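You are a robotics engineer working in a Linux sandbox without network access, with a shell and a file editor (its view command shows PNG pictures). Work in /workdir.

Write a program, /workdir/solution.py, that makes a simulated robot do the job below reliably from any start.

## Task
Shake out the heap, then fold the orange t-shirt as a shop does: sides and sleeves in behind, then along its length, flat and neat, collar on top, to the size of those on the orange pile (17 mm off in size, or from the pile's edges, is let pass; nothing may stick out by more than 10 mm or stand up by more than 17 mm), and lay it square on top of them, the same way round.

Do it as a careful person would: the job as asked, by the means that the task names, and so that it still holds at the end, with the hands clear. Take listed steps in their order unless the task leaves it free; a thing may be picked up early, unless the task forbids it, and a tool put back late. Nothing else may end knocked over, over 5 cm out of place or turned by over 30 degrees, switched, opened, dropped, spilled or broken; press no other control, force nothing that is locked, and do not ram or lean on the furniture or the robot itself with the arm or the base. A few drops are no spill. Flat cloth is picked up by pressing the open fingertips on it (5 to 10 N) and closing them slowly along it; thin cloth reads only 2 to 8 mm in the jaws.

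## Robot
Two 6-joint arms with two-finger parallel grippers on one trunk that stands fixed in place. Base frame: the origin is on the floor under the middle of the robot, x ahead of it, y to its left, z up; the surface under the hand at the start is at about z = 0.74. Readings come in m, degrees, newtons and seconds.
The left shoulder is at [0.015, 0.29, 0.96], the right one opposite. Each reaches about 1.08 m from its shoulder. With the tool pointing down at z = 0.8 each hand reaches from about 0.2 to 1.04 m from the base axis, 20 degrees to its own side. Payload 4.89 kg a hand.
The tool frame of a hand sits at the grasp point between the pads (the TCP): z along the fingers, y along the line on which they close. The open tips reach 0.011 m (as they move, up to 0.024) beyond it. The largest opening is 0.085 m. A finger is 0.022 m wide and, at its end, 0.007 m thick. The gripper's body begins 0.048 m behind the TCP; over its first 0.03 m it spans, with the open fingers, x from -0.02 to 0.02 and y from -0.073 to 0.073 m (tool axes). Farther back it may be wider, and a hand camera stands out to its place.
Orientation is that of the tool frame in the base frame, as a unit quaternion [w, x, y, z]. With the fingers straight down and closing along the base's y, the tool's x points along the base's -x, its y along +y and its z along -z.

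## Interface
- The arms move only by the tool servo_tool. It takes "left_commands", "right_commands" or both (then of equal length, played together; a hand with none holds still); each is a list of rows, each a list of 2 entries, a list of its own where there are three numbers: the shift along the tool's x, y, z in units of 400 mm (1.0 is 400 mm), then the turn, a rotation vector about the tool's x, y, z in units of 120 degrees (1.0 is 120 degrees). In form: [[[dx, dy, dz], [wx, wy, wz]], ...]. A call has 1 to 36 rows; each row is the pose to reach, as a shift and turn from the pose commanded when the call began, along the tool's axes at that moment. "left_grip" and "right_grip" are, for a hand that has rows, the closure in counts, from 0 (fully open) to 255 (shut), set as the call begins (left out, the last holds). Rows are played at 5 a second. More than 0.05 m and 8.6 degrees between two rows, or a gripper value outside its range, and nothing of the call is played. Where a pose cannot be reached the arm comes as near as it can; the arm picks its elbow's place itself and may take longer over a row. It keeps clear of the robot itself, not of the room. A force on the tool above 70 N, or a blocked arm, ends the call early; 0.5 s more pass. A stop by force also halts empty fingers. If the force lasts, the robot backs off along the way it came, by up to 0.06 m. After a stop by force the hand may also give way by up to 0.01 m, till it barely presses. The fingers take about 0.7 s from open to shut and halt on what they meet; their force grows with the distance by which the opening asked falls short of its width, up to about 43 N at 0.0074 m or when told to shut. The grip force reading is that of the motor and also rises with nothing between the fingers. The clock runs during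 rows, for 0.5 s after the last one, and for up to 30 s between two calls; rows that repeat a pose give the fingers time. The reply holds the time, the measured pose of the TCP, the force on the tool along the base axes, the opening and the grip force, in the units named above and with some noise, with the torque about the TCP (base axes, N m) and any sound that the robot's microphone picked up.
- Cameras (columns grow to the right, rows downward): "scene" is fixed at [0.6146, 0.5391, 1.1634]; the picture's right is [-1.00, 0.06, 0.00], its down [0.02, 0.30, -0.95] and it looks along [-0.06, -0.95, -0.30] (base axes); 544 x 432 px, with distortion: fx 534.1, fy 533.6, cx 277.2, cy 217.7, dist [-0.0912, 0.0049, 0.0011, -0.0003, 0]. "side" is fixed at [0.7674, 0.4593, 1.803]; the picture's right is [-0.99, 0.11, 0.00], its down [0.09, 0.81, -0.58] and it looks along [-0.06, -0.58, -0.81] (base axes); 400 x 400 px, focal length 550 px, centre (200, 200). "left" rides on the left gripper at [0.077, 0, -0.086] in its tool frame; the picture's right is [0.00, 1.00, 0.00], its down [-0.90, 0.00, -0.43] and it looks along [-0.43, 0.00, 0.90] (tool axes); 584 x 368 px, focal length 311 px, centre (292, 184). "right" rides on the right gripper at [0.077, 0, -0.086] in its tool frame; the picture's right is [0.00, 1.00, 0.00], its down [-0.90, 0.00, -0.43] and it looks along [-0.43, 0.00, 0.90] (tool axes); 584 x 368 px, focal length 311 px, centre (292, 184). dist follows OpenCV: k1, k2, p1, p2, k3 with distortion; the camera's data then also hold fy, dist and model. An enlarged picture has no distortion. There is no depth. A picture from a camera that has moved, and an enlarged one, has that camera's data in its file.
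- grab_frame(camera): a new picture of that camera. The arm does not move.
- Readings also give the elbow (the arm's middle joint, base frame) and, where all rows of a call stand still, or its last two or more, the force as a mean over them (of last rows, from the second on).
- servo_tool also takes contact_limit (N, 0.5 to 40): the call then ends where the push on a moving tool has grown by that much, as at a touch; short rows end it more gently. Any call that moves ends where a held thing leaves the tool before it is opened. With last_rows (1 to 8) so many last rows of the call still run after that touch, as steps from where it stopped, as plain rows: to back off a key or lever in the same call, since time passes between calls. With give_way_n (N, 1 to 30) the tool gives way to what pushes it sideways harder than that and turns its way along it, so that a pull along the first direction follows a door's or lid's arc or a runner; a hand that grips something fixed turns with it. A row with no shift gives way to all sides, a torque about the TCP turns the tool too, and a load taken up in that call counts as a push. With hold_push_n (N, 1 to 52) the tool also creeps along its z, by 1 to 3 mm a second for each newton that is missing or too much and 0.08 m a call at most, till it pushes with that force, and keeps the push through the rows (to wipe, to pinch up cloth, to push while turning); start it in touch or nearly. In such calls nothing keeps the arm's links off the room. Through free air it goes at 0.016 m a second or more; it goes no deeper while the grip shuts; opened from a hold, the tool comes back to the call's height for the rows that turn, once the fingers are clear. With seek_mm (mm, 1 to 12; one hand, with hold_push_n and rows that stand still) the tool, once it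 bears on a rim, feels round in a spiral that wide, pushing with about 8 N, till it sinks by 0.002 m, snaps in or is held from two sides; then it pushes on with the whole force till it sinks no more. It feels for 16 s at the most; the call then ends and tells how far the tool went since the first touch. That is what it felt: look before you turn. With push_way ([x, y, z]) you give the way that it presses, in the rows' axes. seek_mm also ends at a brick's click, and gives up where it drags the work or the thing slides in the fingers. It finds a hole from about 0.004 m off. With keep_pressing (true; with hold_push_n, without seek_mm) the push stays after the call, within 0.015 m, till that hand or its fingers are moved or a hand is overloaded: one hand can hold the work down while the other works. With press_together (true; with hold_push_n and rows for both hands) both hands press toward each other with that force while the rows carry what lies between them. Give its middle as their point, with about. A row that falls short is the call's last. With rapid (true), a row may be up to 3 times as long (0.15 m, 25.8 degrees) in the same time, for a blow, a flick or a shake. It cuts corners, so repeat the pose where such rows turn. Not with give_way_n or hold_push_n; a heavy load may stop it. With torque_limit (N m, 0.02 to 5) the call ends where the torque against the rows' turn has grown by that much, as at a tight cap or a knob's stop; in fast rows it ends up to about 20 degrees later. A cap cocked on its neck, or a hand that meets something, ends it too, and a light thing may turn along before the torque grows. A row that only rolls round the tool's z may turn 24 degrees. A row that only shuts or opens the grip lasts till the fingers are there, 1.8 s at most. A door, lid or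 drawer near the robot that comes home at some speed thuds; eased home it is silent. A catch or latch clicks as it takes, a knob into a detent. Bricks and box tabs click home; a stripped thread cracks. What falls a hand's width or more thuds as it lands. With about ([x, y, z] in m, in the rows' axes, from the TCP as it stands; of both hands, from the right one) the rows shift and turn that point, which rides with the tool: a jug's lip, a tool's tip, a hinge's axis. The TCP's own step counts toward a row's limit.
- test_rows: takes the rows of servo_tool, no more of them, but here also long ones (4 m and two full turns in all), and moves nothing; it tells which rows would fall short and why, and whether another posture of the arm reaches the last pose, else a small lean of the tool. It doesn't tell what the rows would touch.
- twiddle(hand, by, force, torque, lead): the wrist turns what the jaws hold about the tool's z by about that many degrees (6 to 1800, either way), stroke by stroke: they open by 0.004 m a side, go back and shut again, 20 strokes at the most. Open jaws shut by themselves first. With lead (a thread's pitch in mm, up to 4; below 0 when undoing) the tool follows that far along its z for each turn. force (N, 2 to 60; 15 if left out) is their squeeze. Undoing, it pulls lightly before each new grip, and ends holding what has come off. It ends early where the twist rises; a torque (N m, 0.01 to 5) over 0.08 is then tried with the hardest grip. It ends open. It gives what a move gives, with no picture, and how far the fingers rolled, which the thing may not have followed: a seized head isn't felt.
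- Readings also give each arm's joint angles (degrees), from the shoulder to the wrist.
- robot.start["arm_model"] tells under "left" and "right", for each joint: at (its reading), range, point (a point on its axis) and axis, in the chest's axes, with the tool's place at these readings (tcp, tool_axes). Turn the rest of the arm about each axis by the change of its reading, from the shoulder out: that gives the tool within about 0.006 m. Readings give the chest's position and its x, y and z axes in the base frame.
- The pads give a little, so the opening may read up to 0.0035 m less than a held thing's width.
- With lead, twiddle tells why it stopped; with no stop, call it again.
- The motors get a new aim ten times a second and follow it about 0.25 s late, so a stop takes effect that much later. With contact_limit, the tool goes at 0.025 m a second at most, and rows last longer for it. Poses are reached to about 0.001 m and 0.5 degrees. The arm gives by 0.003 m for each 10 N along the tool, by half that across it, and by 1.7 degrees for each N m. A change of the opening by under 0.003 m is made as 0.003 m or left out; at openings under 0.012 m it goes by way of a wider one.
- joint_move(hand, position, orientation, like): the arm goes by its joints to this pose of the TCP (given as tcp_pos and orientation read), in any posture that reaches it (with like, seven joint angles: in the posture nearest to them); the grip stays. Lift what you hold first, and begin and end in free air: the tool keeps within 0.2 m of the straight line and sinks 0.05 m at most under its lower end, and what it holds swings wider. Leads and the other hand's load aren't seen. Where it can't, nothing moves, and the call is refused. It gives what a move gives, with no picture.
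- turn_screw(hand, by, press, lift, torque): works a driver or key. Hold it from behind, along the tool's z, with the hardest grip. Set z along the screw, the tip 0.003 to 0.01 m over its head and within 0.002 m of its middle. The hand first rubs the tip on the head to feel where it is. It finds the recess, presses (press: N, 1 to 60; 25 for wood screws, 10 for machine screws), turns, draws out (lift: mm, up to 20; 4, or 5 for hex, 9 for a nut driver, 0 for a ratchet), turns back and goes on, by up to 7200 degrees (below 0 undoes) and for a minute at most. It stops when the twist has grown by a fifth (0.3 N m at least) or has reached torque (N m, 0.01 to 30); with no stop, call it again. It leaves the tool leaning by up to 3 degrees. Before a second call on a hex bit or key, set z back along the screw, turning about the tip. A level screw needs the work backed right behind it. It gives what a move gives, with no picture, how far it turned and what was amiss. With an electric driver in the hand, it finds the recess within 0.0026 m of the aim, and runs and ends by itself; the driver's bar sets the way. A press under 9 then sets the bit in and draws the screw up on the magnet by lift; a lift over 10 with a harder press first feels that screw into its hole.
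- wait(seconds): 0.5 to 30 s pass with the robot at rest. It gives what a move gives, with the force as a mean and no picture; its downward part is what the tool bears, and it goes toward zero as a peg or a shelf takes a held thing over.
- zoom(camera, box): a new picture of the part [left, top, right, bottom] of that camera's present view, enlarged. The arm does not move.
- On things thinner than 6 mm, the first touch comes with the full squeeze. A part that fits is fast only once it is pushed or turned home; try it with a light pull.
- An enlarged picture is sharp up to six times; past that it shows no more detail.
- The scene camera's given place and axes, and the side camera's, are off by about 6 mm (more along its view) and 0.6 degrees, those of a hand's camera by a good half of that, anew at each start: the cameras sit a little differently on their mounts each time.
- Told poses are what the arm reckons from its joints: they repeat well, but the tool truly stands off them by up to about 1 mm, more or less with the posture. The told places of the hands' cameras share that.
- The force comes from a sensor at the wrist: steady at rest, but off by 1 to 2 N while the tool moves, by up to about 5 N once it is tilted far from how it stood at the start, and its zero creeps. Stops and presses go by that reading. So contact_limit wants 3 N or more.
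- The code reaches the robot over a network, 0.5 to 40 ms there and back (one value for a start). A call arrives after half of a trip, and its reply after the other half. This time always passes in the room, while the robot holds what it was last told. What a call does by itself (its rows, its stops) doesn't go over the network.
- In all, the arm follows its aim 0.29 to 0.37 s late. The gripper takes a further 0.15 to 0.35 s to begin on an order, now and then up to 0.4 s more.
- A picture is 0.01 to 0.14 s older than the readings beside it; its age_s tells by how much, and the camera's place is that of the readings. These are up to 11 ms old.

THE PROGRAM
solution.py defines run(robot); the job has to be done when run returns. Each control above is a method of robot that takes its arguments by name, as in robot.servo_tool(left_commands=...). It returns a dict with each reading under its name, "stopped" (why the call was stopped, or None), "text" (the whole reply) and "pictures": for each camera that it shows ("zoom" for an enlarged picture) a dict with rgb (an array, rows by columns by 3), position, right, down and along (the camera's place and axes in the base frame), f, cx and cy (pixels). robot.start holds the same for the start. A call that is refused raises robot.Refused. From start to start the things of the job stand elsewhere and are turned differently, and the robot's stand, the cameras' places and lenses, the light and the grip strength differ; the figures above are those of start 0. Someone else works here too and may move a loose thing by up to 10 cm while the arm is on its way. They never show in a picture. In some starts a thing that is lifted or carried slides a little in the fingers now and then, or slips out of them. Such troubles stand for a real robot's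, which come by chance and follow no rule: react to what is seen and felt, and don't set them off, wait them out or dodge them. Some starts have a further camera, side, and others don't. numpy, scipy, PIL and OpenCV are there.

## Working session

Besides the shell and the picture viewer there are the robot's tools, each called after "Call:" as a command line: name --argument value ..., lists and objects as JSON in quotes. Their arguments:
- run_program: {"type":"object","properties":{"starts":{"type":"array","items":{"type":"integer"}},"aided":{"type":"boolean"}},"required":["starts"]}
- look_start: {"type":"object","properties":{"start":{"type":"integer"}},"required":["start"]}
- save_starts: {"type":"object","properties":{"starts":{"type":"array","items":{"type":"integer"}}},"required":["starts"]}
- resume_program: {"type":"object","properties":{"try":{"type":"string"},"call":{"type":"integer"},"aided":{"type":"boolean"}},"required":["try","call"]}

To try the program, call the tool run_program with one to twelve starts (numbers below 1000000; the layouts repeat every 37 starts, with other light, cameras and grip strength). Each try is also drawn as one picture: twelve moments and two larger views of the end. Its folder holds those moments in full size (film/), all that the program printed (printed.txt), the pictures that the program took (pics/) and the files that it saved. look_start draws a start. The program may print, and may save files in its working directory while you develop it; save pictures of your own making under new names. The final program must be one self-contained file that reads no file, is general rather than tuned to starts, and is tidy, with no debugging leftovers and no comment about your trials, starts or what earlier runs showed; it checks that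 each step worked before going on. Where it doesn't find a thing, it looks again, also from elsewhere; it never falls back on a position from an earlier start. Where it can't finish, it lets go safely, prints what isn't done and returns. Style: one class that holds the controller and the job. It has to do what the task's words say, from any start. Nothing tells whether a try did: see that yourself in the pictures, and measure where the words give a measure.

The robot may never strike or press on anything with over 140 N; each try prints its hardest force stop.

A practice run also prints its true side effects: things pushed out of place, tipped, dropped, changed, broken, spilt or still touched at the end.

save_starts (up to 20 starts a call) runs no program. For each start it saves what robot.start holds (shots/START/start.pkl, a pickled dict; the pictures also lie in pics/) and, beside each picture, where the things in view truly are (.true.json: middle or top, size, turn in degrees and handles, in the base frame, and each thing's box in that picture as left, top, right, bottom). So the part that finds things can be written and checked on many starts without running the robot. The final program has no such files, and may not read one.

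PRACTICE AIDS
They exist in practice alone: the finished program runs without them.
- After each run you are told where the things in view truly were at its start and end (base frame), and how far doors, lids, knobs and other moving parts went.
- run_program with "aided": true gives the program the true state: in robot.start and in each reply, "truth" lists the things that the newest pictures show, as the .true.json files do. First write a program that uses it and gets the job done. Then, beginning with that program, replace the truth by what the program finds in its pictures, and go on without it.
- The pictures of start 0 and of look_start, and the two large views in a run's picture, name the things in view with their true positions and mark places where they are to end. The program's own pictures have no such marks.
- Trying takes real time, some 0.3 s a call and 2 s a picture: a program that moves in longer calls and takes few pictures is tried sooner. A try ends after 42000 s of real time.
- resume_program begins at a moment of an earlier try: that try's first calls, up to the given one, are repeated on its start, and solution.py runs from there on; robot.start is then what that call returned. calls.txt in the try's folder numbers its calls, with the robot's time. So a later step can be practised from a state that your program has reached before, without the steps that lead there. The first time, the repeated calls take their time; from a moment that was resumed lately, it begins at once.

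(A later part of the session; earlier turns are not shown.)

```bash
cd /workdir && ls && cat build.sh && wc -l src/main.py && sed -n 1,330p src/main.py
```

```text
build.sh
dev
pics
runs
shots
solution.py
src
start0
#!/bin/sh
cd /workdir; if [ -n "$1" ]; then cat src/main.py src/devtail.py src/$1.py > solution.py; else cp src/main.py solution.py; fi
1090 src/main.py
"""Shake out an orange t-shirt, fold it as a shop does and lay it on the orange pile.

A hand's pose is [x, y, height, yaw, lean x, lean y]: the place of the shut fingertips with their
height over the table, the turn about the vertical (at 0 the jaws close along y) and the way in
which the hand's body leans, in degrees. A track is a list of such poses. An outline is a
counter-clockwise ring of points in the base frame's x and y, 2 mm apart.
"""
import itertools

import cv2
import numpy as np
from scipy.ndimage import gaussian_filter, gaussian_filter1d, maximum_filter1d, median_filter
from scipy.optimize import minimize
from scipy.spatial.distance import cdist
from scipy.spatial.transform import Rotation

HANDS = ('left', 'right')
TABLE = 0.74
FINGERTIP = 0.023                               # shut fingertips beyond the TCP
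CAMERA = np.array([0.077, 0.0, -0.086])         # hand camera in the tool frame
FULL_OPENING = 0.085
SHOULDER = {'left': np.array([0.06, 0.42, 0.96]), 'right': np.array([0.06, -0.42, 0.96])}
UPPER_ARM, FOREARM = 0.425, 0.392
SPACING = 0.002                                 # between the points of an outline
SHIRT_WIDTH, SHIRT_LENGTH = 0.32, 0.44          # body of the shirt, lying flat
WORK_X = 0.59                                   # how far ahead the shirt is folded
OFF_SIZE, STICK_OUT, STAND_UP = 0.017, 0.010, 0.017
SPREAD = 0.016                                  # by how much a bundle widens when it is hung and laid
TAPER = 0.009                                   # the hem is folded so much narrower, to stay hidden
ARCH = 0.45
PATIENCE = 1100                                 # seconds after which no new attempt is begun


class ShirtFolder:
    """The controller of both arms and the job that they do."""

    def __init__(self, robot):
        self.robot = robot
        self.state = robot.start
        self.yaw = dict.fromkeys(HANDS, 0.0)
        self.camera_turn = dict.fromkeys(HANDS)
        self.wall = -0.55
        self.pile = None
        self.work = None
        self.shirt_place = None
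        self.shaken = False
        self.last_held = []

    # ------------------------------------------------------------------ plane geometry

    @staticmethod
    def unit(vector):
        return vector / np.linalg.norm(vector)

    @staticmethod
    def across(vector):
        """The vector turned a quarter turn to the left."""
        return np.array([-vector[1], vector[0]])

    @staticmethod
    def heading(degrees):
        return np.array([np.cos(np.radians(degrees)), np.sin(np.radians(degrees))])

    @staticmethod
    def angle(vector, start=(1.0, 0.0)):
        """Degrees from start to vector, counter-clockwise."""
        return np.degrees(np.arctan2(start[0] * vector[1] - start[1] * vector[0], np.dot(start, vector)))

    @staticmethod
    def line_through(points):
        """A point and the direction of the line that fits the points, outliers aside."""
        fit = cv2.fitLine((points * 1000).astype(np.float32), cv2.DIST_HUBER, 2, 0.01, 0.01).ravel()
        return fit[2:].astype(float) / 1000, fit[:2].astype(float)

    @staticmethod
    def crossing(first, second):
        along = np.linalg.solve(np.stack([first[1], -second[1]], 1), second[0] - first[0])
        return first[0] + along[0] * first[1]

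    @staticmethod
    def middle(outline):
        moments = cv2.moments(outline.astype(np.float32))
        return np.array([moments['m10'], moments['m01']]) / moments['m00']

    @staticmethod
    def depths(thing, points):
        """How far inside a thing's outline the points of a grid lie."""
        ring = thing['outline'].astype(np.float32)
        return np.array([[cv2.pointPolygonTest(ring, tuple(point), True) for point in row] for row in points])

    def rim(self, outline, through, way):
        """The outline's farthest point along way on the line through the given point."""
        aside = np.abs((outline - through) @ self.across(way))
        near = outline[aside <= aside.min() + 1.5 * SPACING]
        return through + way * ((near - through) @ way).max()

    # ------------------------------------------------------------------ model of the arms

    def pose(self, place, height, closing=None, lean=(0.0, 0.0)):
        """A pose whose jaws close along the given direction."""
        yaw = 0.0 if closing is None else self.angle(closing, (0.0, 1.0))
        return np.array([*place, height, yaw, *lean])

    @staticmethod
    def frame(pose):
        """The TCP's place and the tool's axes at a pose."""
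        turn = (Rotation.from_rotvec([-pose[5], pose[4], 0.0], degrees=True)
                * Rotation.from_euler('z', pose[3], degrees=True))
        axes = turn.as_matrix() * [-1.0, 1.0, -1.0]
        return np.array([pose[0], pose[1], TABLE + 0.002 + pose[2]]) - FINGERTIP * axes[:, 2], axes

    def measured_frame(self, hand):
        axes = Rotation.from_quat(np.roll(self.state[hand + '_orientation'], -1)).as_matrix()
        return np.array(self.state[hand + '_tcp_pos'], float), axes

    def measured_pose(self, hand):
        tcp, axes = self.measured_frame(hand)
        tip, body = tcp + FINGERTIP * axes[:, 2], -axes[:, 2]
        lean = body[:2] / np.sinc(np.arccos(min(1.0, body[2])) / np.pi)
        upright = Rotation.from_rotvec([lean[1], -lean[0], 0.0]).apply(axes[:, 1])
        yaw = self.yaw[hand] + self.angle(upright[:2], self.heading(self.yaw[hand] + 90))
        return np.array([tip[0], tip[1], tip[2] - TABLE - 0.002, yaw, *np.degrees(lean)])

    def arm(self, hand, pose):
        """The room that is left at a pose, in m, and balls that cover the arm."""
        tcp, axes = self.frame(pose)
        side, shoulder, fingers = (1 if hand == 'right' else -1), SHOULDER[hand], axes[:, 2]
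        wrist = tcp - 0.242 * fingers
        way = (wrist - shoulder)[:2]
        pan = self.angle(way) - side * np.degrees(np.arcsin(min(1.0, 0.134 / np.linalg.norm(way))))
        ahead = np.append(self.heading(pan), 0.0)
        inward = side * np.array([-ahead[1], ahead[0], 0.0])
        link = self.unit(side * np.cross(fingers, inward))
        joint = wrist - 0.1 * link - 0.127 * inward
        out, up = (joint - shoulder) @ ahead, joint[2] - shoulder[2]
        span = np.hypot(out, up)
        bend = (UPPER_ARM ** 2 + span ** 2 - FOREARM ** 2) / (2 * UPPER_ARM * span)
        lift = np.arctan2(up, out) + np.arccos(np.clip(bend, -1, 1))
        elbow = shoulder + UPPER_ARM * (np.cos(lift) * ahead + [0.0, 0.0, np.sin(lift)])
        camera, knuckles = tcp + axes @ CAMERA, tcp - 0.06 * fingers
        starts, ends, radii = map(np.array, zip(
            (shoulder + 0.138 * inward, elbow + 0.138 * inward, 0.055),
            (elbow + 0.15 * inward, elbow, 0.06),
            (elbow, joint, 0.042),
            (joint - 0.02 * inward, joint + 0.127 * inward, 0.045),
            (joint + 0.127 * inward - 0.02 * link, wrist, 0.045),
            (wrist - 0.02 * fingers, tcp - 0.11 * fingers, 0.045),
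            (camera, camera - 0.01 * fingers, 0.028),
            (knuckles - 0.04 * axes[:, 1], knuckles + 0.04 * axes[:, 1], 0.025),
            (knuckles, tcp + 0.01 * fingers, 0.02)))
        balls = (starts[:, None] + np.linspace(0, 1, 10)[:, None] * (ends - starts)[:, None]).reshape(-1, 3)
        radii = np.repeat(radii, 10)
        roll = np.degrees(np.arctan2(np.cross(axes[:, 0], link) @ fingers, -link @ axes[:, 0]))
        roll += 360 * np.round((pan - pose[3] - roll) / 360)
        room = {'reach': UPPER_ARM + FOREARM - span, 'roll': (180 - abs(roll)) / 500,
                'wall': (balls[:, 1] - radii).min() - self.wall,
                'table': (balls[:-10, 2] - radii[:-10]).min() - TABLE}
        return room, balls, radii

    def margins(self, poses):
        """The room that the arms have at their poses: to each other, then to each of their limits."""
        (left, left_balls, left_radii), (right, right_balls, right_radii) = (
            self.arm(hand, poses[hand]) for hand in HANDS)
        gaps = cdist(left_balls, right_balls) - left_radii[:, None] - right_radii
        return np.array([gaps.min(), *left.values(), *right.values()])

    def room(self, poses):
        """The least room that the arms have, with a limit that is kept counting for more."""
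        gap, *limits = self.margins(poses)
        return min(gap, min(limits) + 0.03 if min(limits) > 0 else min(limits))

    def eased(self, poses, pinching=False):
        """The poses of both hands, leaned as little as it takes to give both arms room."""
        def leaned(change):
            result = {}
            for hand, lean in zip(HANDS, change.reshape(2, 2)):
                way = self.heading(poses[hand][3])
                result[hand] = poses[hand] + [0, 0, 0, 0, *(way * (way @ lean) if pinching else lean)]
            return result

        def cost(change):
            margins = self.margins(leaned(change))
            return change @ change / 10 + sum(weight * np.sum(np.minimum(margins - wanted, 0) ** 2)
                                              for wanted, weight in ((0.02, 6e5), (0.008, 3e7)))

        if self.margins(poses).min() > 0.015:
            return poses
        return leaned(minimize(cost, np.zeros(4), method='SLSQP', bounds=[(-45, 45)] * 4,
                               options={'maxiter': 25, 'ftol': 0.05}).x)

    def leaned(self, hand, pose, only=None):
        """The pose, leaned as far as it takes to be in reach and off the wall (along only, if given)."""
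        pose = np.array(pose, float)
        for _ in range(45):
            room = self.arm(hand, pose)[0]
            if room['reach'] < 0.012:
                way = self.unit(SHOULDER[hand][:2] - pose[:2])
            elif room['wall'] < 0.03:
                way = np.array([0.0, 1.0])
            else:
                break
            lean = pose[4:] + 2 * (way if only is None else only * np.sign(way @ only))
            if np.linalg.norm(lean) > (62 if only is None else 32):
                break
            pose[4:] = lean
        return pose

    def raised(self, poses, by):
        """The poses of one or both hands, raised and leaned as it then takes to give the arms room."""
        poses = {hand: self.leaned(hand, pose + [0, 0, by, 0, 0, 0]) for hand, pose in poses.items()}
        return self.eased(poses) if len(poses) == 2 else poses

    def plan(self, first, second):
        """Share two tracks, each begun with a pinch, between the hands. Gives the way and its room."""
        def rated(way):
            shares = np.linspace(0, 1, 4 if len(way) < 9 else 2)[:-1]
            room = min(map(self.room, [{hand: a[hand] + (b[hand] - a[hand]) * share for hand in HANDS}
                                       for a, b in zip(way, way[1:]) for share in shares] + way[-1:]))
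            effort = sum(max(abs(poses[hand][3]) for poses in way) + 4 * np.linalg.norm(way[0][hand][4:])
                         for hand in HANDS)
            return min(room, 0.04) - 3e-5 * effort, way, room

        options = []
        for tracks in ((first, second), (second, first)):
            choices = []
            for hand, track in zip(HANDS, tracks):
                pinch = self.leaned(hand, track[0], self.heading(track[0][3]))
                track = np.array([pinch] + [self.leaned(hand, pose) for pose in track[1:]])
                turned = [track + [0, 0, 0, turn, 0, 0] for turn in (-360, -180, 0, 180, 360)]
                choices.append([track for track in turned if np.abs(track[:, 3]).max() < 200])
            options += [rated([dict(zip(HANDS, poses)) for poses in zip(*pair)])
                        for pair in itertools.product(*choices)]
        options.sort(key=lambda option: -option[0])
        best = options[0]
        for _, way, _ in options[:3]:
            if best[2] < 0.012:
                eased = [self.eased(poses, pinching=poses is way[0]) for poses in way]
                best = max(best, rated(eased), key=lambda option: option[0])
        return best[1:]

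    # ------------------------------------------------------------------ moving

    def steps(self, waypoints, speed=0.046, start=None):
        """Poses of the moving hands, one for each row, from where they are through the waypoints."""
        here = start or self.here([hand for hand in HANDS if any(hand in way for way in waypoints)])
        rows = []
        for waypoint in waypoints:
            change = {hand: waypoint.get(hand, pose) - pose for hand, pose in here.items()}
            count = int(max(1, *(np.ceil(max(np.linalg.norm(by[:3]) / speed,
                                             (abs(by[3]) + np.linalg.norm(by[4:])) / 8))
                                 for by in change.values())))
            rows += [{hand: here[hand] + change[hand] * (row + 1) / count for hand in here}
                     for row in range(count)]
            here = rows[-1]
        return rows

    def play(self, rows, opening=None, **options):
        """Play rows of poses. False if the robot stopped on the way."""
        for first in range(0, len(rows), 36):
            part, order = rows[first:first + 36], dict(options)
            for hand in part[0]:
                tcp, axes = self.measured_frame(hand)
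                order[hand + '_commands'] = [
                    [(axes.T @ (place - tcp) / 0.4).tolist(),
                     (Rotation.from_matrix(axes.T @ turn).as_rotvec(degrees=True) / 120).tolist()]
                    for place, turn in (self.frame(row[hand]) for row in part)]
                if opening is not None:
                    order[hand + '_grip'] = round(255 * (1 - opening / FULL_OPENING))
                self.yaw[hand] = (self.measured_pose(hand)[3] + part[-1][hand][3]) / 2
            self.state = self.robot.servo_tool(**order)
            for hand in part[0]:
                self.yaw[hand] = self.measured_pose(hand)[3]
            if self.state['stopped']:
                return False
        return True

    def move(self, *waypoints, speed=0.046, rest=0, **options):
        rows = self.steps(waypoints, speed)
        return self.play(rows + rows[-1:] * rest, **options)

    def here(self, hands=HANDS, up=0.0):
        return {hand: self.measured_pose(hand) + [0, 0, up, 0, 0, 0] for hand in hands}

    def aside(self, hand):
        """A pose at which the hand is out of the other's way."""
        return self.leaned(hand, self.pose((0.47, 0.38 if hand == 'left' else -0.33), 0.3))

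    def travel(self, goal, opening=None):
        """Bring empty hands to the goal by the simplest way that keeps the arms apart."""
        for _ in range(3):
            here = self.here()
            goal = {**here, **goal}
            aside = {hand: self.aside(hand) for hand in HANDS}
            routes = [[goal]] + [[{hand: goal[hand]}, goal] for hand in HANDS]
            for leave in [{hand: aside[hand]} for hand in HANDS] + [aside]:
                routes += [[leave, goal]] + [[leave, {hand: goal[hand]}, goal] for hand in HANDS]
            routes += [[{hand: aside[hand]}, aside, {last: goal[last]}, goal] for hand in HANDS for last in HANDS]
            enough = min(0.035, self.room(here) - 0.003, self.room(goal) - 0.003)
            best = (-np.inf, None)
            for route in routes:
                rows = [{hand: self.leaned(hand, pose) for hand, pose in row.items()}
                        for row in self.steps(route, 0.04)]
                best = max(best, (min(map(self.room, rows)), rows[:-1]), key=lambda option: option[0])
                if best[0] >= enough:
                    break
            if self.move(*best[1], goal, speed=0.047, rest=1, opening=opening):
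                return
            self.move(self.here(up=0.04))
        raise RuntimeError('the arms cannot get to where they are needed')

    def holding(self, hands=HANDS):
        return [hand for hand in hands if 0.0007 < self.state[hand + '_opening'] < 0.02]

    def pinch(self, poses, opening, shirt, hover=0.11):
        """Press the open fingertips on the cloth and shut them. False unless every hand holds."""
        def over(by):
            return {hand: pose + [0, 0, by, 0, 0, 0] for hand, pose in poses.items()}

        self.travel(self.raised(poses, hover), opening)
        if not all(self.still_there(hand, pose[:2], shirt) for hand, pose in poses.items()):
            return False
        unstopped = self.move(over(0.05))
        free = {hand: self.state[hand + '_ft_force'][2] for hand in poses}
        unstopped = unstopped and self.move(over(0.014)) and self.move(poses, rest=2, hold_push_n=7)
        for _ in range(4):
            if unstopped and any(self.state[hand + '_ft_force'][2] - free[hand] < 3 for hand in poses):
                unstopped = self.play([self.here(poses)] * 4, hold_push_n=7)
        if unstopped:
            self.play([self.here(poses)] * 2, opening=0.0, hold_push_n=7)
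            if len(self.holding(poses)) == len(poses):
```

```bash
cd /workdir && sed -n 330,720p src/main.py
```

```text
            if len(self.holding(poses)) == len(poses):
                return True
        self.let_go(poses)
        return False

    def carry(self, *waypoints, **options):
        """Move the held cloth. False if a hand lost it or did not get there."""
        goal = waypoints[-1]
        return (self.move(*waypoints, **options) and len(self.holding(goal)) == len(goal)
                and all(np.linalg.norm((pose - goal[hand])[:3]) < 0.02 for hand, pose in self.here(goal).items()))

    def let_go(self, hands=HANDS):
        """Open the fingers a little, draw them out of the cloth along themselves and rise."""
        here = self.here(hands)
        out = {hand: pose - [*(0.03 * self.frame(pose)[1][:, 2]), 0, 0, 0] for hand, pose in here.items()}
        self.play([here], opening=0.026)
        self.play(self.steps([out], 0.011) + self.steps([self.raised(out, 0.08)], start=out), opening=0.05)

    # ------------------------------------------------------------------ seeing

    def picture(self, hand, box=None):
        """A picture of a hand's camera, with the camera's axes corrected."""
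        if box is None:
            picture = self.robot.grab_frame(camera=hand)['pictures'][hand]
        else:
            picture = self.robot.zoom(camera=hand, box=box)['pictures']['zoom']
        axes = np.array([picture['right'], picture['down'], picture['along']], float)
        if self.camera_turn[hand] is not None:
            tool = self.measured_frame(hand)[1]
            axes = Rotation.from_rotvec(tool @ self.camera_turn[hand]).apply(axes)
        return {'rgb': picture['rgb'], 'place': np.array(picture['position'], float), 'axes': axes,
                'f': picture['f'], 'centre': np.array([picture['cx'], picture['cy']])}

    @staticmethod
    def pixels(picture, points, height):
        points = np.concatenate([points, np.full(points.shape[:-1] + (1,), TABLE + height)], -1)
        rays = (points - picture['place']) @ picture['axes'].T
        return picture['centre'] + picture['f'] * rays[..., :2] / rays[..., 2:]

    @staticmethod
    def places(picture, pixels, height):
        rays = np.c_[(pixels - picture['centre']) / picture['f'], np.ones(len(pixels))] @ picture['axes']
        return picture['place'][:2] + rays[:, :2] * (TABLE + height - picture['place'][2]) / rays[:, 2:]

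    @staticmethod
    def grid(centre, half, step):
        ticks = np.arange(-half, half + step / 2, step)
        return np.stack(np.meshgrid(centre[0] + ticks, centre[1] + ticks, indexing='ij'), -1)

    def sample(self, picture, layer, points, height):
        """The values of a layer of the picture at a grid of points; nan outside the picture."""
        pixels = (self.pixels(picture, points, height) - 0.5).astype(np.float32)
        return cv2.remap(layer.astype(np.float32), pixels, None, cv2.INTER_LINEAR, borderValue=np.nan)

    @staticmethod
    def orange(picture):
        """How orange each pixel is, against the grey of the room: over 0 on the cloth."""
        rgb = cv2.GaussianBlur(picture['rgb'].astype(np.float32), (0, 0), 0.7)
        pale = ((rgb[..., 0] - rgb[..., 2]) < 0.16 * rgb.sum(2)) & (rgb.sum(2) > 120)
        grey = np.median(rgb[pale], axis=0) if pale.sum() > 500 else np.ones(3)
        red, green, blue = np.moveaxis(rgb * grey.mean() / grey, 2, 0)
        total = red + green + blue + 20
        return np.minimum((red - blue) / total - 0.24, (red - 1.25 * green) / total)

    @staticmethod
    def brightness(picture):
        return np.log(picture['rgb'].sum(2, dtype=np.float32) + 10)

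    def things(self, picture, height):
        """The orange things in a picture, each with its outline and the points of its white print."""
        tint, bright = (cv2.resize(layer, None, fx=2, fy=2)
                        for layer in (self.orange(picture), self.brightness(picture)))
        cloth = (tint > 0).astype(np.uint8)
        reach = int(0.07 * picture['f'] / (picture['place'][2] - TABLE)) | 1
        gaps = cv2.morphologyEx(cloth, cv2.MORPH_CLOSE, np.ones((reach, reach))) > cloth
        beside = cv2.dilate(cloth, np.ones((reach, reach))) > (cloth | gaps)
        if beside.any():
            pale = gaps & ((tint > -0.14) | (bright > np.percentile(bright[beside], 90) + 0.2))
            pale = cv2.morphologyEx(pale.astype(np.uint8), cv2.MORPH_OPEN, np.ones((reach // 8 + 4,) * 2))
            cloth |= cv2.dilate(pale, np.ones((5, 5))) & gaps
        found = []
        for ring in cv2.findContours(cloth, cv2.RETR_EXTERNAL, cv2.CHAIN_APPROX_NONE)[0]:
            outline = self.places(picture, (ring[:, 0] + 0.5) / 2, height)
            area = cv2.contourArea(outline.astype(np.float32), True)
            if abs(area) < 0.006:
                continue
            filled = cv2.drawContours(np.zeros_like(cloth), [ring], 0, 1, -1) > 0
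            white = filled & (tint < 0) & (bright > np.median(bright[filled & (tint > 0)]) + 0.1)
            thickest = cv2.minMaxLoc(cv2.distanceTransform(white.astype(np.uint8), cv2.DIST_L2, 3))[3]
            patches = cv2.connectedComponents(white.astype(np.uint8))[1]
            emblem = patches == patches[thickest[::-1]]
            white_places, emblem_places = (self.places(picture, (np.argwhere(mask)[::4, ::-1] + 0.5) / 2, height)
                                           for mask in (white, emblem))
            outline = self.evenly(outline if area > 0 else outline[::-1])
            found.append({'outline': outline, 'area': abs(area), 'middle': self.middle(outline), 'height': height,
                          'print': white_places, 'print area': abs(area) * white.sum() / filled.sum(),
                          'emblem': emblem_places.mean(0), 'emblem area': abs(area) * emblem.sum() / filled.sum()})
        return found

    @staticmethod
    def evenly(ring):
        ring = np.vstack([ring, ring[:1]])
        way = np.r_[0, np.cumsum(np.linalg.norm(np.diff(ring, axis=0), axis=1))]
        for _ in range(2):
            ticks = np.arange(0, way[-1], SPACING / 4)
            ring = np.stack([np.interp(ticks, way, column) for column in ring.T], 1)
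            ring = gaussian_filter1d(ring, 2, axis=0, mode='wrap')
            way = np.r_[0, np.cumsum(np.linalg.norm(np.diff(ring, axis=0), axis=1))]
        return ring[::4]

    def seen_whole(self, picture, thing):
        """Whether a thing keeps clear of the picture's borders and of the open fingers."""
        column, row = np.abs(self.pixels(picture, thing['outline'], thing['height']) - [292, 0]).T
        return not np.any((column > 289) | (row < 3) | (row > 365) | ((row > 222) & (column > 103)))

    def viewpoint(self, hand, place, height, yaw=0.0, lean=12.0):
        """The pose that puts the hand's camera over a place, looking nearly straight down."""
        pose = np.array([0.0, 0.0, 0.0, yaw, *(lean * self.heading(yaw))])
        for _ in range(2):
            tcp, axes = self.frame(pose)
            pose[:3] += np.array([*place, TABLE + height]) - tcp - axes @ CAMERA
            pose = self.leaned(hand, pose)
        return pose

    def view(self, hand, place, height, shift=(0.0, 0.0), **posture):
        """A picture from over a place, or from beside that with the camera turned the same way."""
        pose, other = self.viewpoint(hand, place, height, **posture) + [*shift, 0, 0, 0, 0], HANDS[hand == 'left']
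        self.travel({hand: self.leaned(hand, pose), other: self.aside(other)}, FULL_OPENING)
        return self.picture(hand)

    def close_up(self, hand, picture, points, height):
        """An enlarged picture of the part of the present view that holds the points."""
        pixels = self.pixels(picture, points, height)
        size = picture['rgb'].shape[1::-1]
        box = np.r_[np.clip(pixels.min(0) - 10, 0, np.subtract(size, 40)), np.clip(pixels.max(0) + 10, 40, size)]
        return self.picture(hand, [int(value) for value in box])

    def look(self, hand, place, height, level, wanted):
        """A sharp view of the wanted thing nearest to a place, from over it. None if there is none."""
        for last in (False, False, True):
            picture = self.view(hand, place - [0.17 * (height - level), 0], height)
            found = [thing for thing in self.things(picture, level) if wanted(thing)]
            if not found:
                return None
            thing = min(found, key=lambda thing: np.linalg.norm(thing['middle'] - place))
            centre = (thing['outline'].min(0) + thing['outline'].max(0)) / 2
            if last or (self.seen_whole(picture, thing) and np.linalg.norm(centre - place) < 0.06):
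                picture = self.close_up(hand, picture, thing['outline'], level)
                return min(self.things(picture, level) or [thing],
                           key=lambda sharp: np.linalg.norm(sharp['middle'] - thing['middle']))
            if not self.seen_whole(picture, thing):
                height = min(height + 0.05, 0.63)
            place = centre

    def calibrate(self, hand, place, height, level):
        """Find the camera's error from how the scene shifts when the camera is turned on the spot."""
        points, step, views = self.grid(place, 0.09, 0.001), 0.001, []
        for yaw in (100.0, 0.0):
            picture = self.view(hand, place, height, yaw=yaw, lean=16.0)
            picture = self.close_up(hand, picture, points.reshape(-1, 2), level)
            patch = self.sample(picture, self.brightness(picture), points, level)
            patch = np.nan_to_num(patch, nan=np.nanmean(patch))
            views.append((gaussian_filter(patch, 1.2) - gaussian_filter(patch, 6), self.measured_frame(hand)[1]))
        match = cv2.matchTemplate(views[0][0], views[1][0][25:-25, 25:-25], cv2.TM_CCOEFF_NORMED)
        shift = (np.array(np.unravel_index(match.argmax(), match.shape)) - 25) * step
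        self.camera_turn[hand] = np.zeros(3)
        if match.max() > 0.4 and np.abs(shift).max() < 0.023:
            effect = (height - level) * np.array([[0, -1, 0], [1, 0, 0]]) @ (views[0][1] - views[1][1])
            level_axes = views[1][1][:2].T
            self.camera_turn[hand] = level_axes @ np.linalg.solve(effect @ level_axes, -shift)

    def heights(self, hand, place, level, half):
        """Points round a place and the height of the surface at each, from three views."""
        points, pictures = self.grid(place, half, 0.0015), []
        for shift in ((-0.09, 0.0), (-0.05, 0.09), (0.0, 0.0)):
            picture = self.view(hand, place, level + 0.36, shift, lean=16.0)
            pictures.append(self.close_up(hand, picture, points.reshape(-1, 2), level))
        levels = np.arange(max(-0.004, level - 0.05), level + 0.05, 0.001)
        layers, scores = [self.brightness(picture) for picture in pictures], []
        for height in levels:
            details = []
            for picture, layer in zip(pictures, layers):
                patch = np.nan_to_num(self.sample(picture, layer, points, height), nan=layer.mean())
                detail = gaussian_filter(patch, 0.5) - gaussian_filter(patch, 2)
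                details.append(detail / np.sqrt(gaussian_filter(detail ** 2, 2) + 1e-5))
            scores.append(gaussian_filter(sum(a * b for a, b in itertools.combinations(details, 2)), 2.5))
        return points, median_filter(levels[np.argmax(scores, 0)], 7)

    def still_there(self, hand, place, thing):
        """Whether the cloth round a place under the hand lies as it did when it was looked at."""
        picture, points = self.picture(hand), self.grid(place, 0.024, 0.004)
        seen = self.sample(picture, self.orange(picture), points, thing['height']) > 0
        depth = self.depths(thing, points)
        if len(thing['print']):
            seen |= (cdist(points.reshape(-1, 2), thing['print']).min(1) < 0.008).reshape(seen.shape) & (depth > 0)
        return np.mean(((depth > 0.008) & ~seen) | ((depth < -0.012) & seen)) < 0.2

    def find_wall(self, picture, limit):
        """The y of the side wall: the faint straight line at its foot, to the right of the limit."""
        xs, ys = np.arange(0.36, 0.68, 0.004), np.arange(limit - 0.36, limit + 0.04, 0.002)
        points = np.stack(np.meshgrid(xs, ys, indexing='ij'), -1)
        patch = self.sample(picture, self.brightness(picture), points, 0.0)
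        patch[self.sample(picture, self.orange(picture), points, 0.0) > -0.1] = np.nan
        groove = gaussian_filter1d(patch, 6, axis=1, truncate=2) - gaussian_filter1d(patch, 1.5, axis=1)
        depth = np.percentile(np.nan_to_num(groove), 35, axis=0) * (ys < limit)
        return ys[depth.argmax()] + 0.008 if depth.max() > 0.006 else limit - 0.01

    # ------------------------------------------------------------------ reading outlines

    def box(self, thing, toward):
        """The thing's rectangle, squared to its long sides, with its way nearest to toward."""
        outline = thing['outline']
        centre, _, turn = cv2.minAreaRect(outline.astype(np.float32))
        way = max((self.heading(turn + 90 * quarter) for quarter in range(4)), key=lambda way: way @ toward)
        along, aside = (outline - centre) @ way, (outline - centre) @ self.across(way)
        inner = np.abs(along) < along.max() - 0.035
        sides = [self.line_through(outline[inner & (aside * side > 0)]) for side in (1, -1)]
        way = self.unit(sum(direction * np.sign(direction @ way) for _, direction in sides))
        axes = np.array([way, self.across(way)])
        low, high = (outline @ axes.T).min(0), (outline @ axes.T).max(0)
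        jut = max(((outline[inner] - point) @ self.across(direction) * side * np.sign(direction @ way)).max()
                  for side, (point, direction) in zip((1, -1), sides))
        return {**thing, 'centre': (low + high) / 2 @ axes, 'way': way, 'length': high[0] - low[0],
                'width': high[1] - low[1], 'body width': (sides[0][0] - sides[1][0]) @ axes[1], 'jut': jut}

    @staticmethod
    def looks_folded(thing):
        size = sorted(cv2.minAreaRect(thing['outline'].astype(np.float32))[1])
        return 0.14 < size[0] and size[1] < 0.3 and thing['area'] > 0.83 * size[0] * size[1]

    def is_shirt(self, thing):
        """Whether a thing is, or holds, the loose shirt and is not just the pile."""
        return not (self.looks_folded(thing) and thing['area'] < 1.35 * self.pile['area']
                    and np.linalg.norm(thing['middle'] - self.pile['middle']) < 0.15)

    def own(self, box, points):
        """Points in a box's own axes: from its centre along its way and to the left."""
        return (points - box['centre']) @ np.array([box['way'], self.across(box['way'])]).T

    def off_pile(self, points):
        """How far points lie outside the pile's rectangle."""
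        return (np.abs(self.own(self.pile, points)) - [self.pile['length'] / 2, self.pile['width'] / 2]).max(-1)

    def corners(self, outline):
        """The outline's corners, each with the direction into the cloth and its sharpness in degrees."""
        back, ahead = np.roll(outline, 8, 0) - outline, np.roll(outline, -8, 0) - outline
        turn = np.array([self.angle(leaving, -coming) for coming, leaving in zip(back, ahead)])
        peaks = np.flatnonzero((turn == maximum_filter1d(turn, 17, mode='wrap')) & (turn > 30))
        return [(outline[i], self.unit(self.unit(back[i]) + self.unit(ahead[i])), turn[i]) for i in peaks]

    def find_hem(self, outline):
        """The hem with the sides that rise square from it, and the way up the shirt; or None."""
        count, side = len(outline), 85
        first, span = np.meshgrid(np.arange(count), np.arange(135, 200, 2), indexing='ij')
        start, end = outline[first], outline[(first + span) % count]
        width = np.linalg.norm(end - start, axis=2) + 1e-9
        rise = (end - start)[..., ::-1] * [-1, 1] / width[..., None] * side * SPACING
        misfit = (np.linalg.norm(outline[(first - side) % count] - start - rise, axis=2)
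                  + np.linalg.norm(outline[(first + span + side) % count] - end - rise, axis=2)
                  + np.abs(width - SHIRT_WIDTH) + 0.5 * (span * SPACING - width))
        best = np.unravel_index(misfit.argmin(), misfit.shape)
        if misfit[best] > 0.12:
            return None
        first, last = first[best], first[best] + span[best]
        hem, *sides = (self.line_through(outline[np.arange(*stretch) % count]) for stretch in (
            (first + 10, last - 10), (first - side, first - 12), (last + 12, last + side)))
        ends = [self.crossing(hem, side) for side in sides]
        up = self.across(self.unit(ends[1] - ends[0]))
        return {'ends': ends, 'middle': (ends[0] + ends[1]) / 2, 'up': up, 'misfit': misfit[best]}

    def neck(self, outline, hem):
        """The place between the collar's two points."""
        aside, rise = (outline - hem['middle']) @ self.across(hem['up']), (outline - hem['middle']) @ hem['up']
        middle = np.mean([np.percentile(aside[np.abs(rise - 0.2) < 0.02], share) for share in (20, 80)])
        return np.mean([outline[np.argmax(rise * ((aside - middle) * side > 0.025))] for side in (1, -1)], 0)

    # ------------------------------------------------------------------ finding the things

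    def survey(self):
        """Find the pile, the wall beside it and the loose shirt."""
        for place in ((0.46, -0.3), (0.6, -0.3), (0.36, -0.33), (0.5, -0.1), (0.5, 0.1)):
            picture = self.view('right', np.array(place), 0.61, lean=16.0)
            for thing in self.things(picture, 0.02):
                if self.looks_folded(thing) and thing['print area'] > 1e-3 and self.pile is None:
                    self.pile = thing
                    self.wall = self.find_wall(picture, thing['outline'][:, 1].min())
                elif thing['area'] < 0.2 and not self.seen_near(thing, self.pile and self.pile['middle']):
                    self.shirt_place = thing['middle']
            if self.pile and self.seen_near(self.pile, self.shirt_place):
                self.shirt_place = None
            if self.pile and self.shirt_place is not None:
                break
        else:
            raise RuntimeError('the pile or the loose shirt is not to be seen')
        self.calibrate('right', self.pile['middle'], 0.42, 0.03)
        self.pile['top'] = float(np.median(self.heights('right', self.pile['middle'], 0.045, 0.05)[1]))
        self.measure_pile()

    def measure_pile(self):
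        """Find where the pile's top shirt lies and which way its collar points."""
        top = self.pile['top']
        for height in (top + 0.36, 0.6):
            pile = self.look('right', self.pile['middle'], height, top - 0.008,
                             lambda thing: self.looks_folded(thing) or not self.seen_near(thing, self.shirt_place))
            if pile and self.looks_folded(pile):
                break
        else:
            raise RuntimeError('the pile is not to be seen')
        _, size, turn = cv2.minAreaRect(pile['outline'].astype(np.float32))
        box = self.box(pile, self.heading(turn + 90 * (size[1] > size[0])))
        collar = box['way'] * np.sign((box['centre'] - pile['print'].mean(0)) @ box['way'])
        self.pile = {**self.box(pile, collar), 'top': top}
        self.work = np.array([WORK_X, np.clip(pile['outline'][:, 1].max() + 0.28, 0.04, 0.25)])

    @staticmethod
    def seen_near(thing, place):
        return place is not None and np.linalg.norm(thing['middle'] - place) < 0.1

    def look_at_shirt(self, height=0.58, level=0.004):
        """Look at the loose shirt where it was left, or else wherever it has got to, be that the pile."""
        def wanted(thing):
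            return self.is_shirt(thing) and side * thing['middle'][1] > -0.15

        for place in (self.shirt_place, self.work, np.array([0.68, -0.2]), self.pile['middle']):
            hand, side = ('left', 1) if place[1] > -0.02 else ('right', -1)
            shirt = self.look(hand, place, height, level, wanted)
            if shirt and self.camera_turn[hand] is None:
                self.calibrate(hand, shirt['middle'], 0.5, level)
                shirt = self.look(hand, place, height, level, wanted)
            if shirt:
                self.shirt_place = (shirt['outline'].min(0) + shirt['outline'].max(0)) / 2
                return shirt
            height = 0.58
        return self.look_at_stack()

    def look_at_stack(self):
        """The pile with what lies on it, seen as one thing."""
        stack = self.look('right', self.pile['middle'], self.pile['top'] + 0.38, self.pile['top'] + 0.018,
                          lambda thing: True)
        if stack is None:
            raise RuntimeError('the pile is not to be seen')
        return self.box(stack, self.pile['way'])

    # ------------------------------------------------------------------ opening the shirt

    def abreast(self, pinches, stations, half=None):
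        """Two tracks from the pinches through stations of (middle, height, way that the pair faces)."""
        gap = pinches[0][:2] - pinches[1][:2]
        facing = -self.across(self.unit(gap))
        tracks = [[pinch] for pinch in pinches]
        for track, side in zip(tracks, (1, -1)):
            for middle, height, way, *spread in stations:
                place = middle + side * self.across(way) * (spread[0] if spread else np.linalg.norm(gap) / 2)
                track.append(np.array([*place, height, track[0][3] + self.angle(way, facing), *track[0][4:]]))
        return tracks

    def shake(self):
        """Jerk the hanging shirt down and up twice."""
        rows = [self.here(up=by) for by in (-0.07, -0.07, 0.0, 0.0, -0.07, -0.07, 0.0, 0.0, 0.0)]
        return self.play(rows, rapid=True) and len(self.holding()) == 2

    def put_down(self):
        """After a mishap, trail whatever is still held over the free place and let go of it."""
        if self.holding():
            here = self.here()
            way = [{hand: self.leaned(hand, [*(self.work + [along, side]), height, here[hand][3], 0, 0])
                    for hand, side in zip(HANDS, (0.15, -0.15))} for along, height in ((0.14, 0.36), (-0.17, 0.015))]
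            for waypoint in [self.raised(here, 0.08)] + way:
                self.move(waypoint) or self.move(waypoint)
            self.shirt_place = self.work
        self.let_go()

    def fetch(self, shirt, choice):
        """Lift the shirt away from the pile by a free end or its highest part, and trail it down."""
        ends = sorted((corner for corner in self.corners(shirt['outline']) if self.off_pile(corner[0]) > 0.04),
                      key=lambda corner: -self.off_pile(corner[0]))
        if ends and choice % 3 < 2:
            corner, inward, _ = ends[choice % len(ends)]
            pinch = self.end_pinch('left' if corner[1] > 0 else 'right', corner, inward)
        else:
            points, surface = self.heights('right', shirt['middle'], self.pile['top'] + 0.01, 0.12)
            inner = self.depths(shirt, points) > 0.025
            points, surface = points[inner], median_filter(surface, 15)[inner]
            place = points[surface.argmax()]
            if self.off_pile(place) < 0 and surface.max() < self.pile['top'] + 0.012:
                raise RuntimeError('the loose shirt is not to be seen')
            pinch = self.pose(place, surface.max() - 0.01)
        hand, other = HANDS if pinch[1] > 0 else HANDS[::-1]
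        pinch[3] = (pinch[3] + 90) % 180 - 90
        self.travel({other: self.aside(other)})
        if self.pinch({hand: self.leaned(hand, pinch, self.heading(pinch[3]))}, 0.045, shirt):
```

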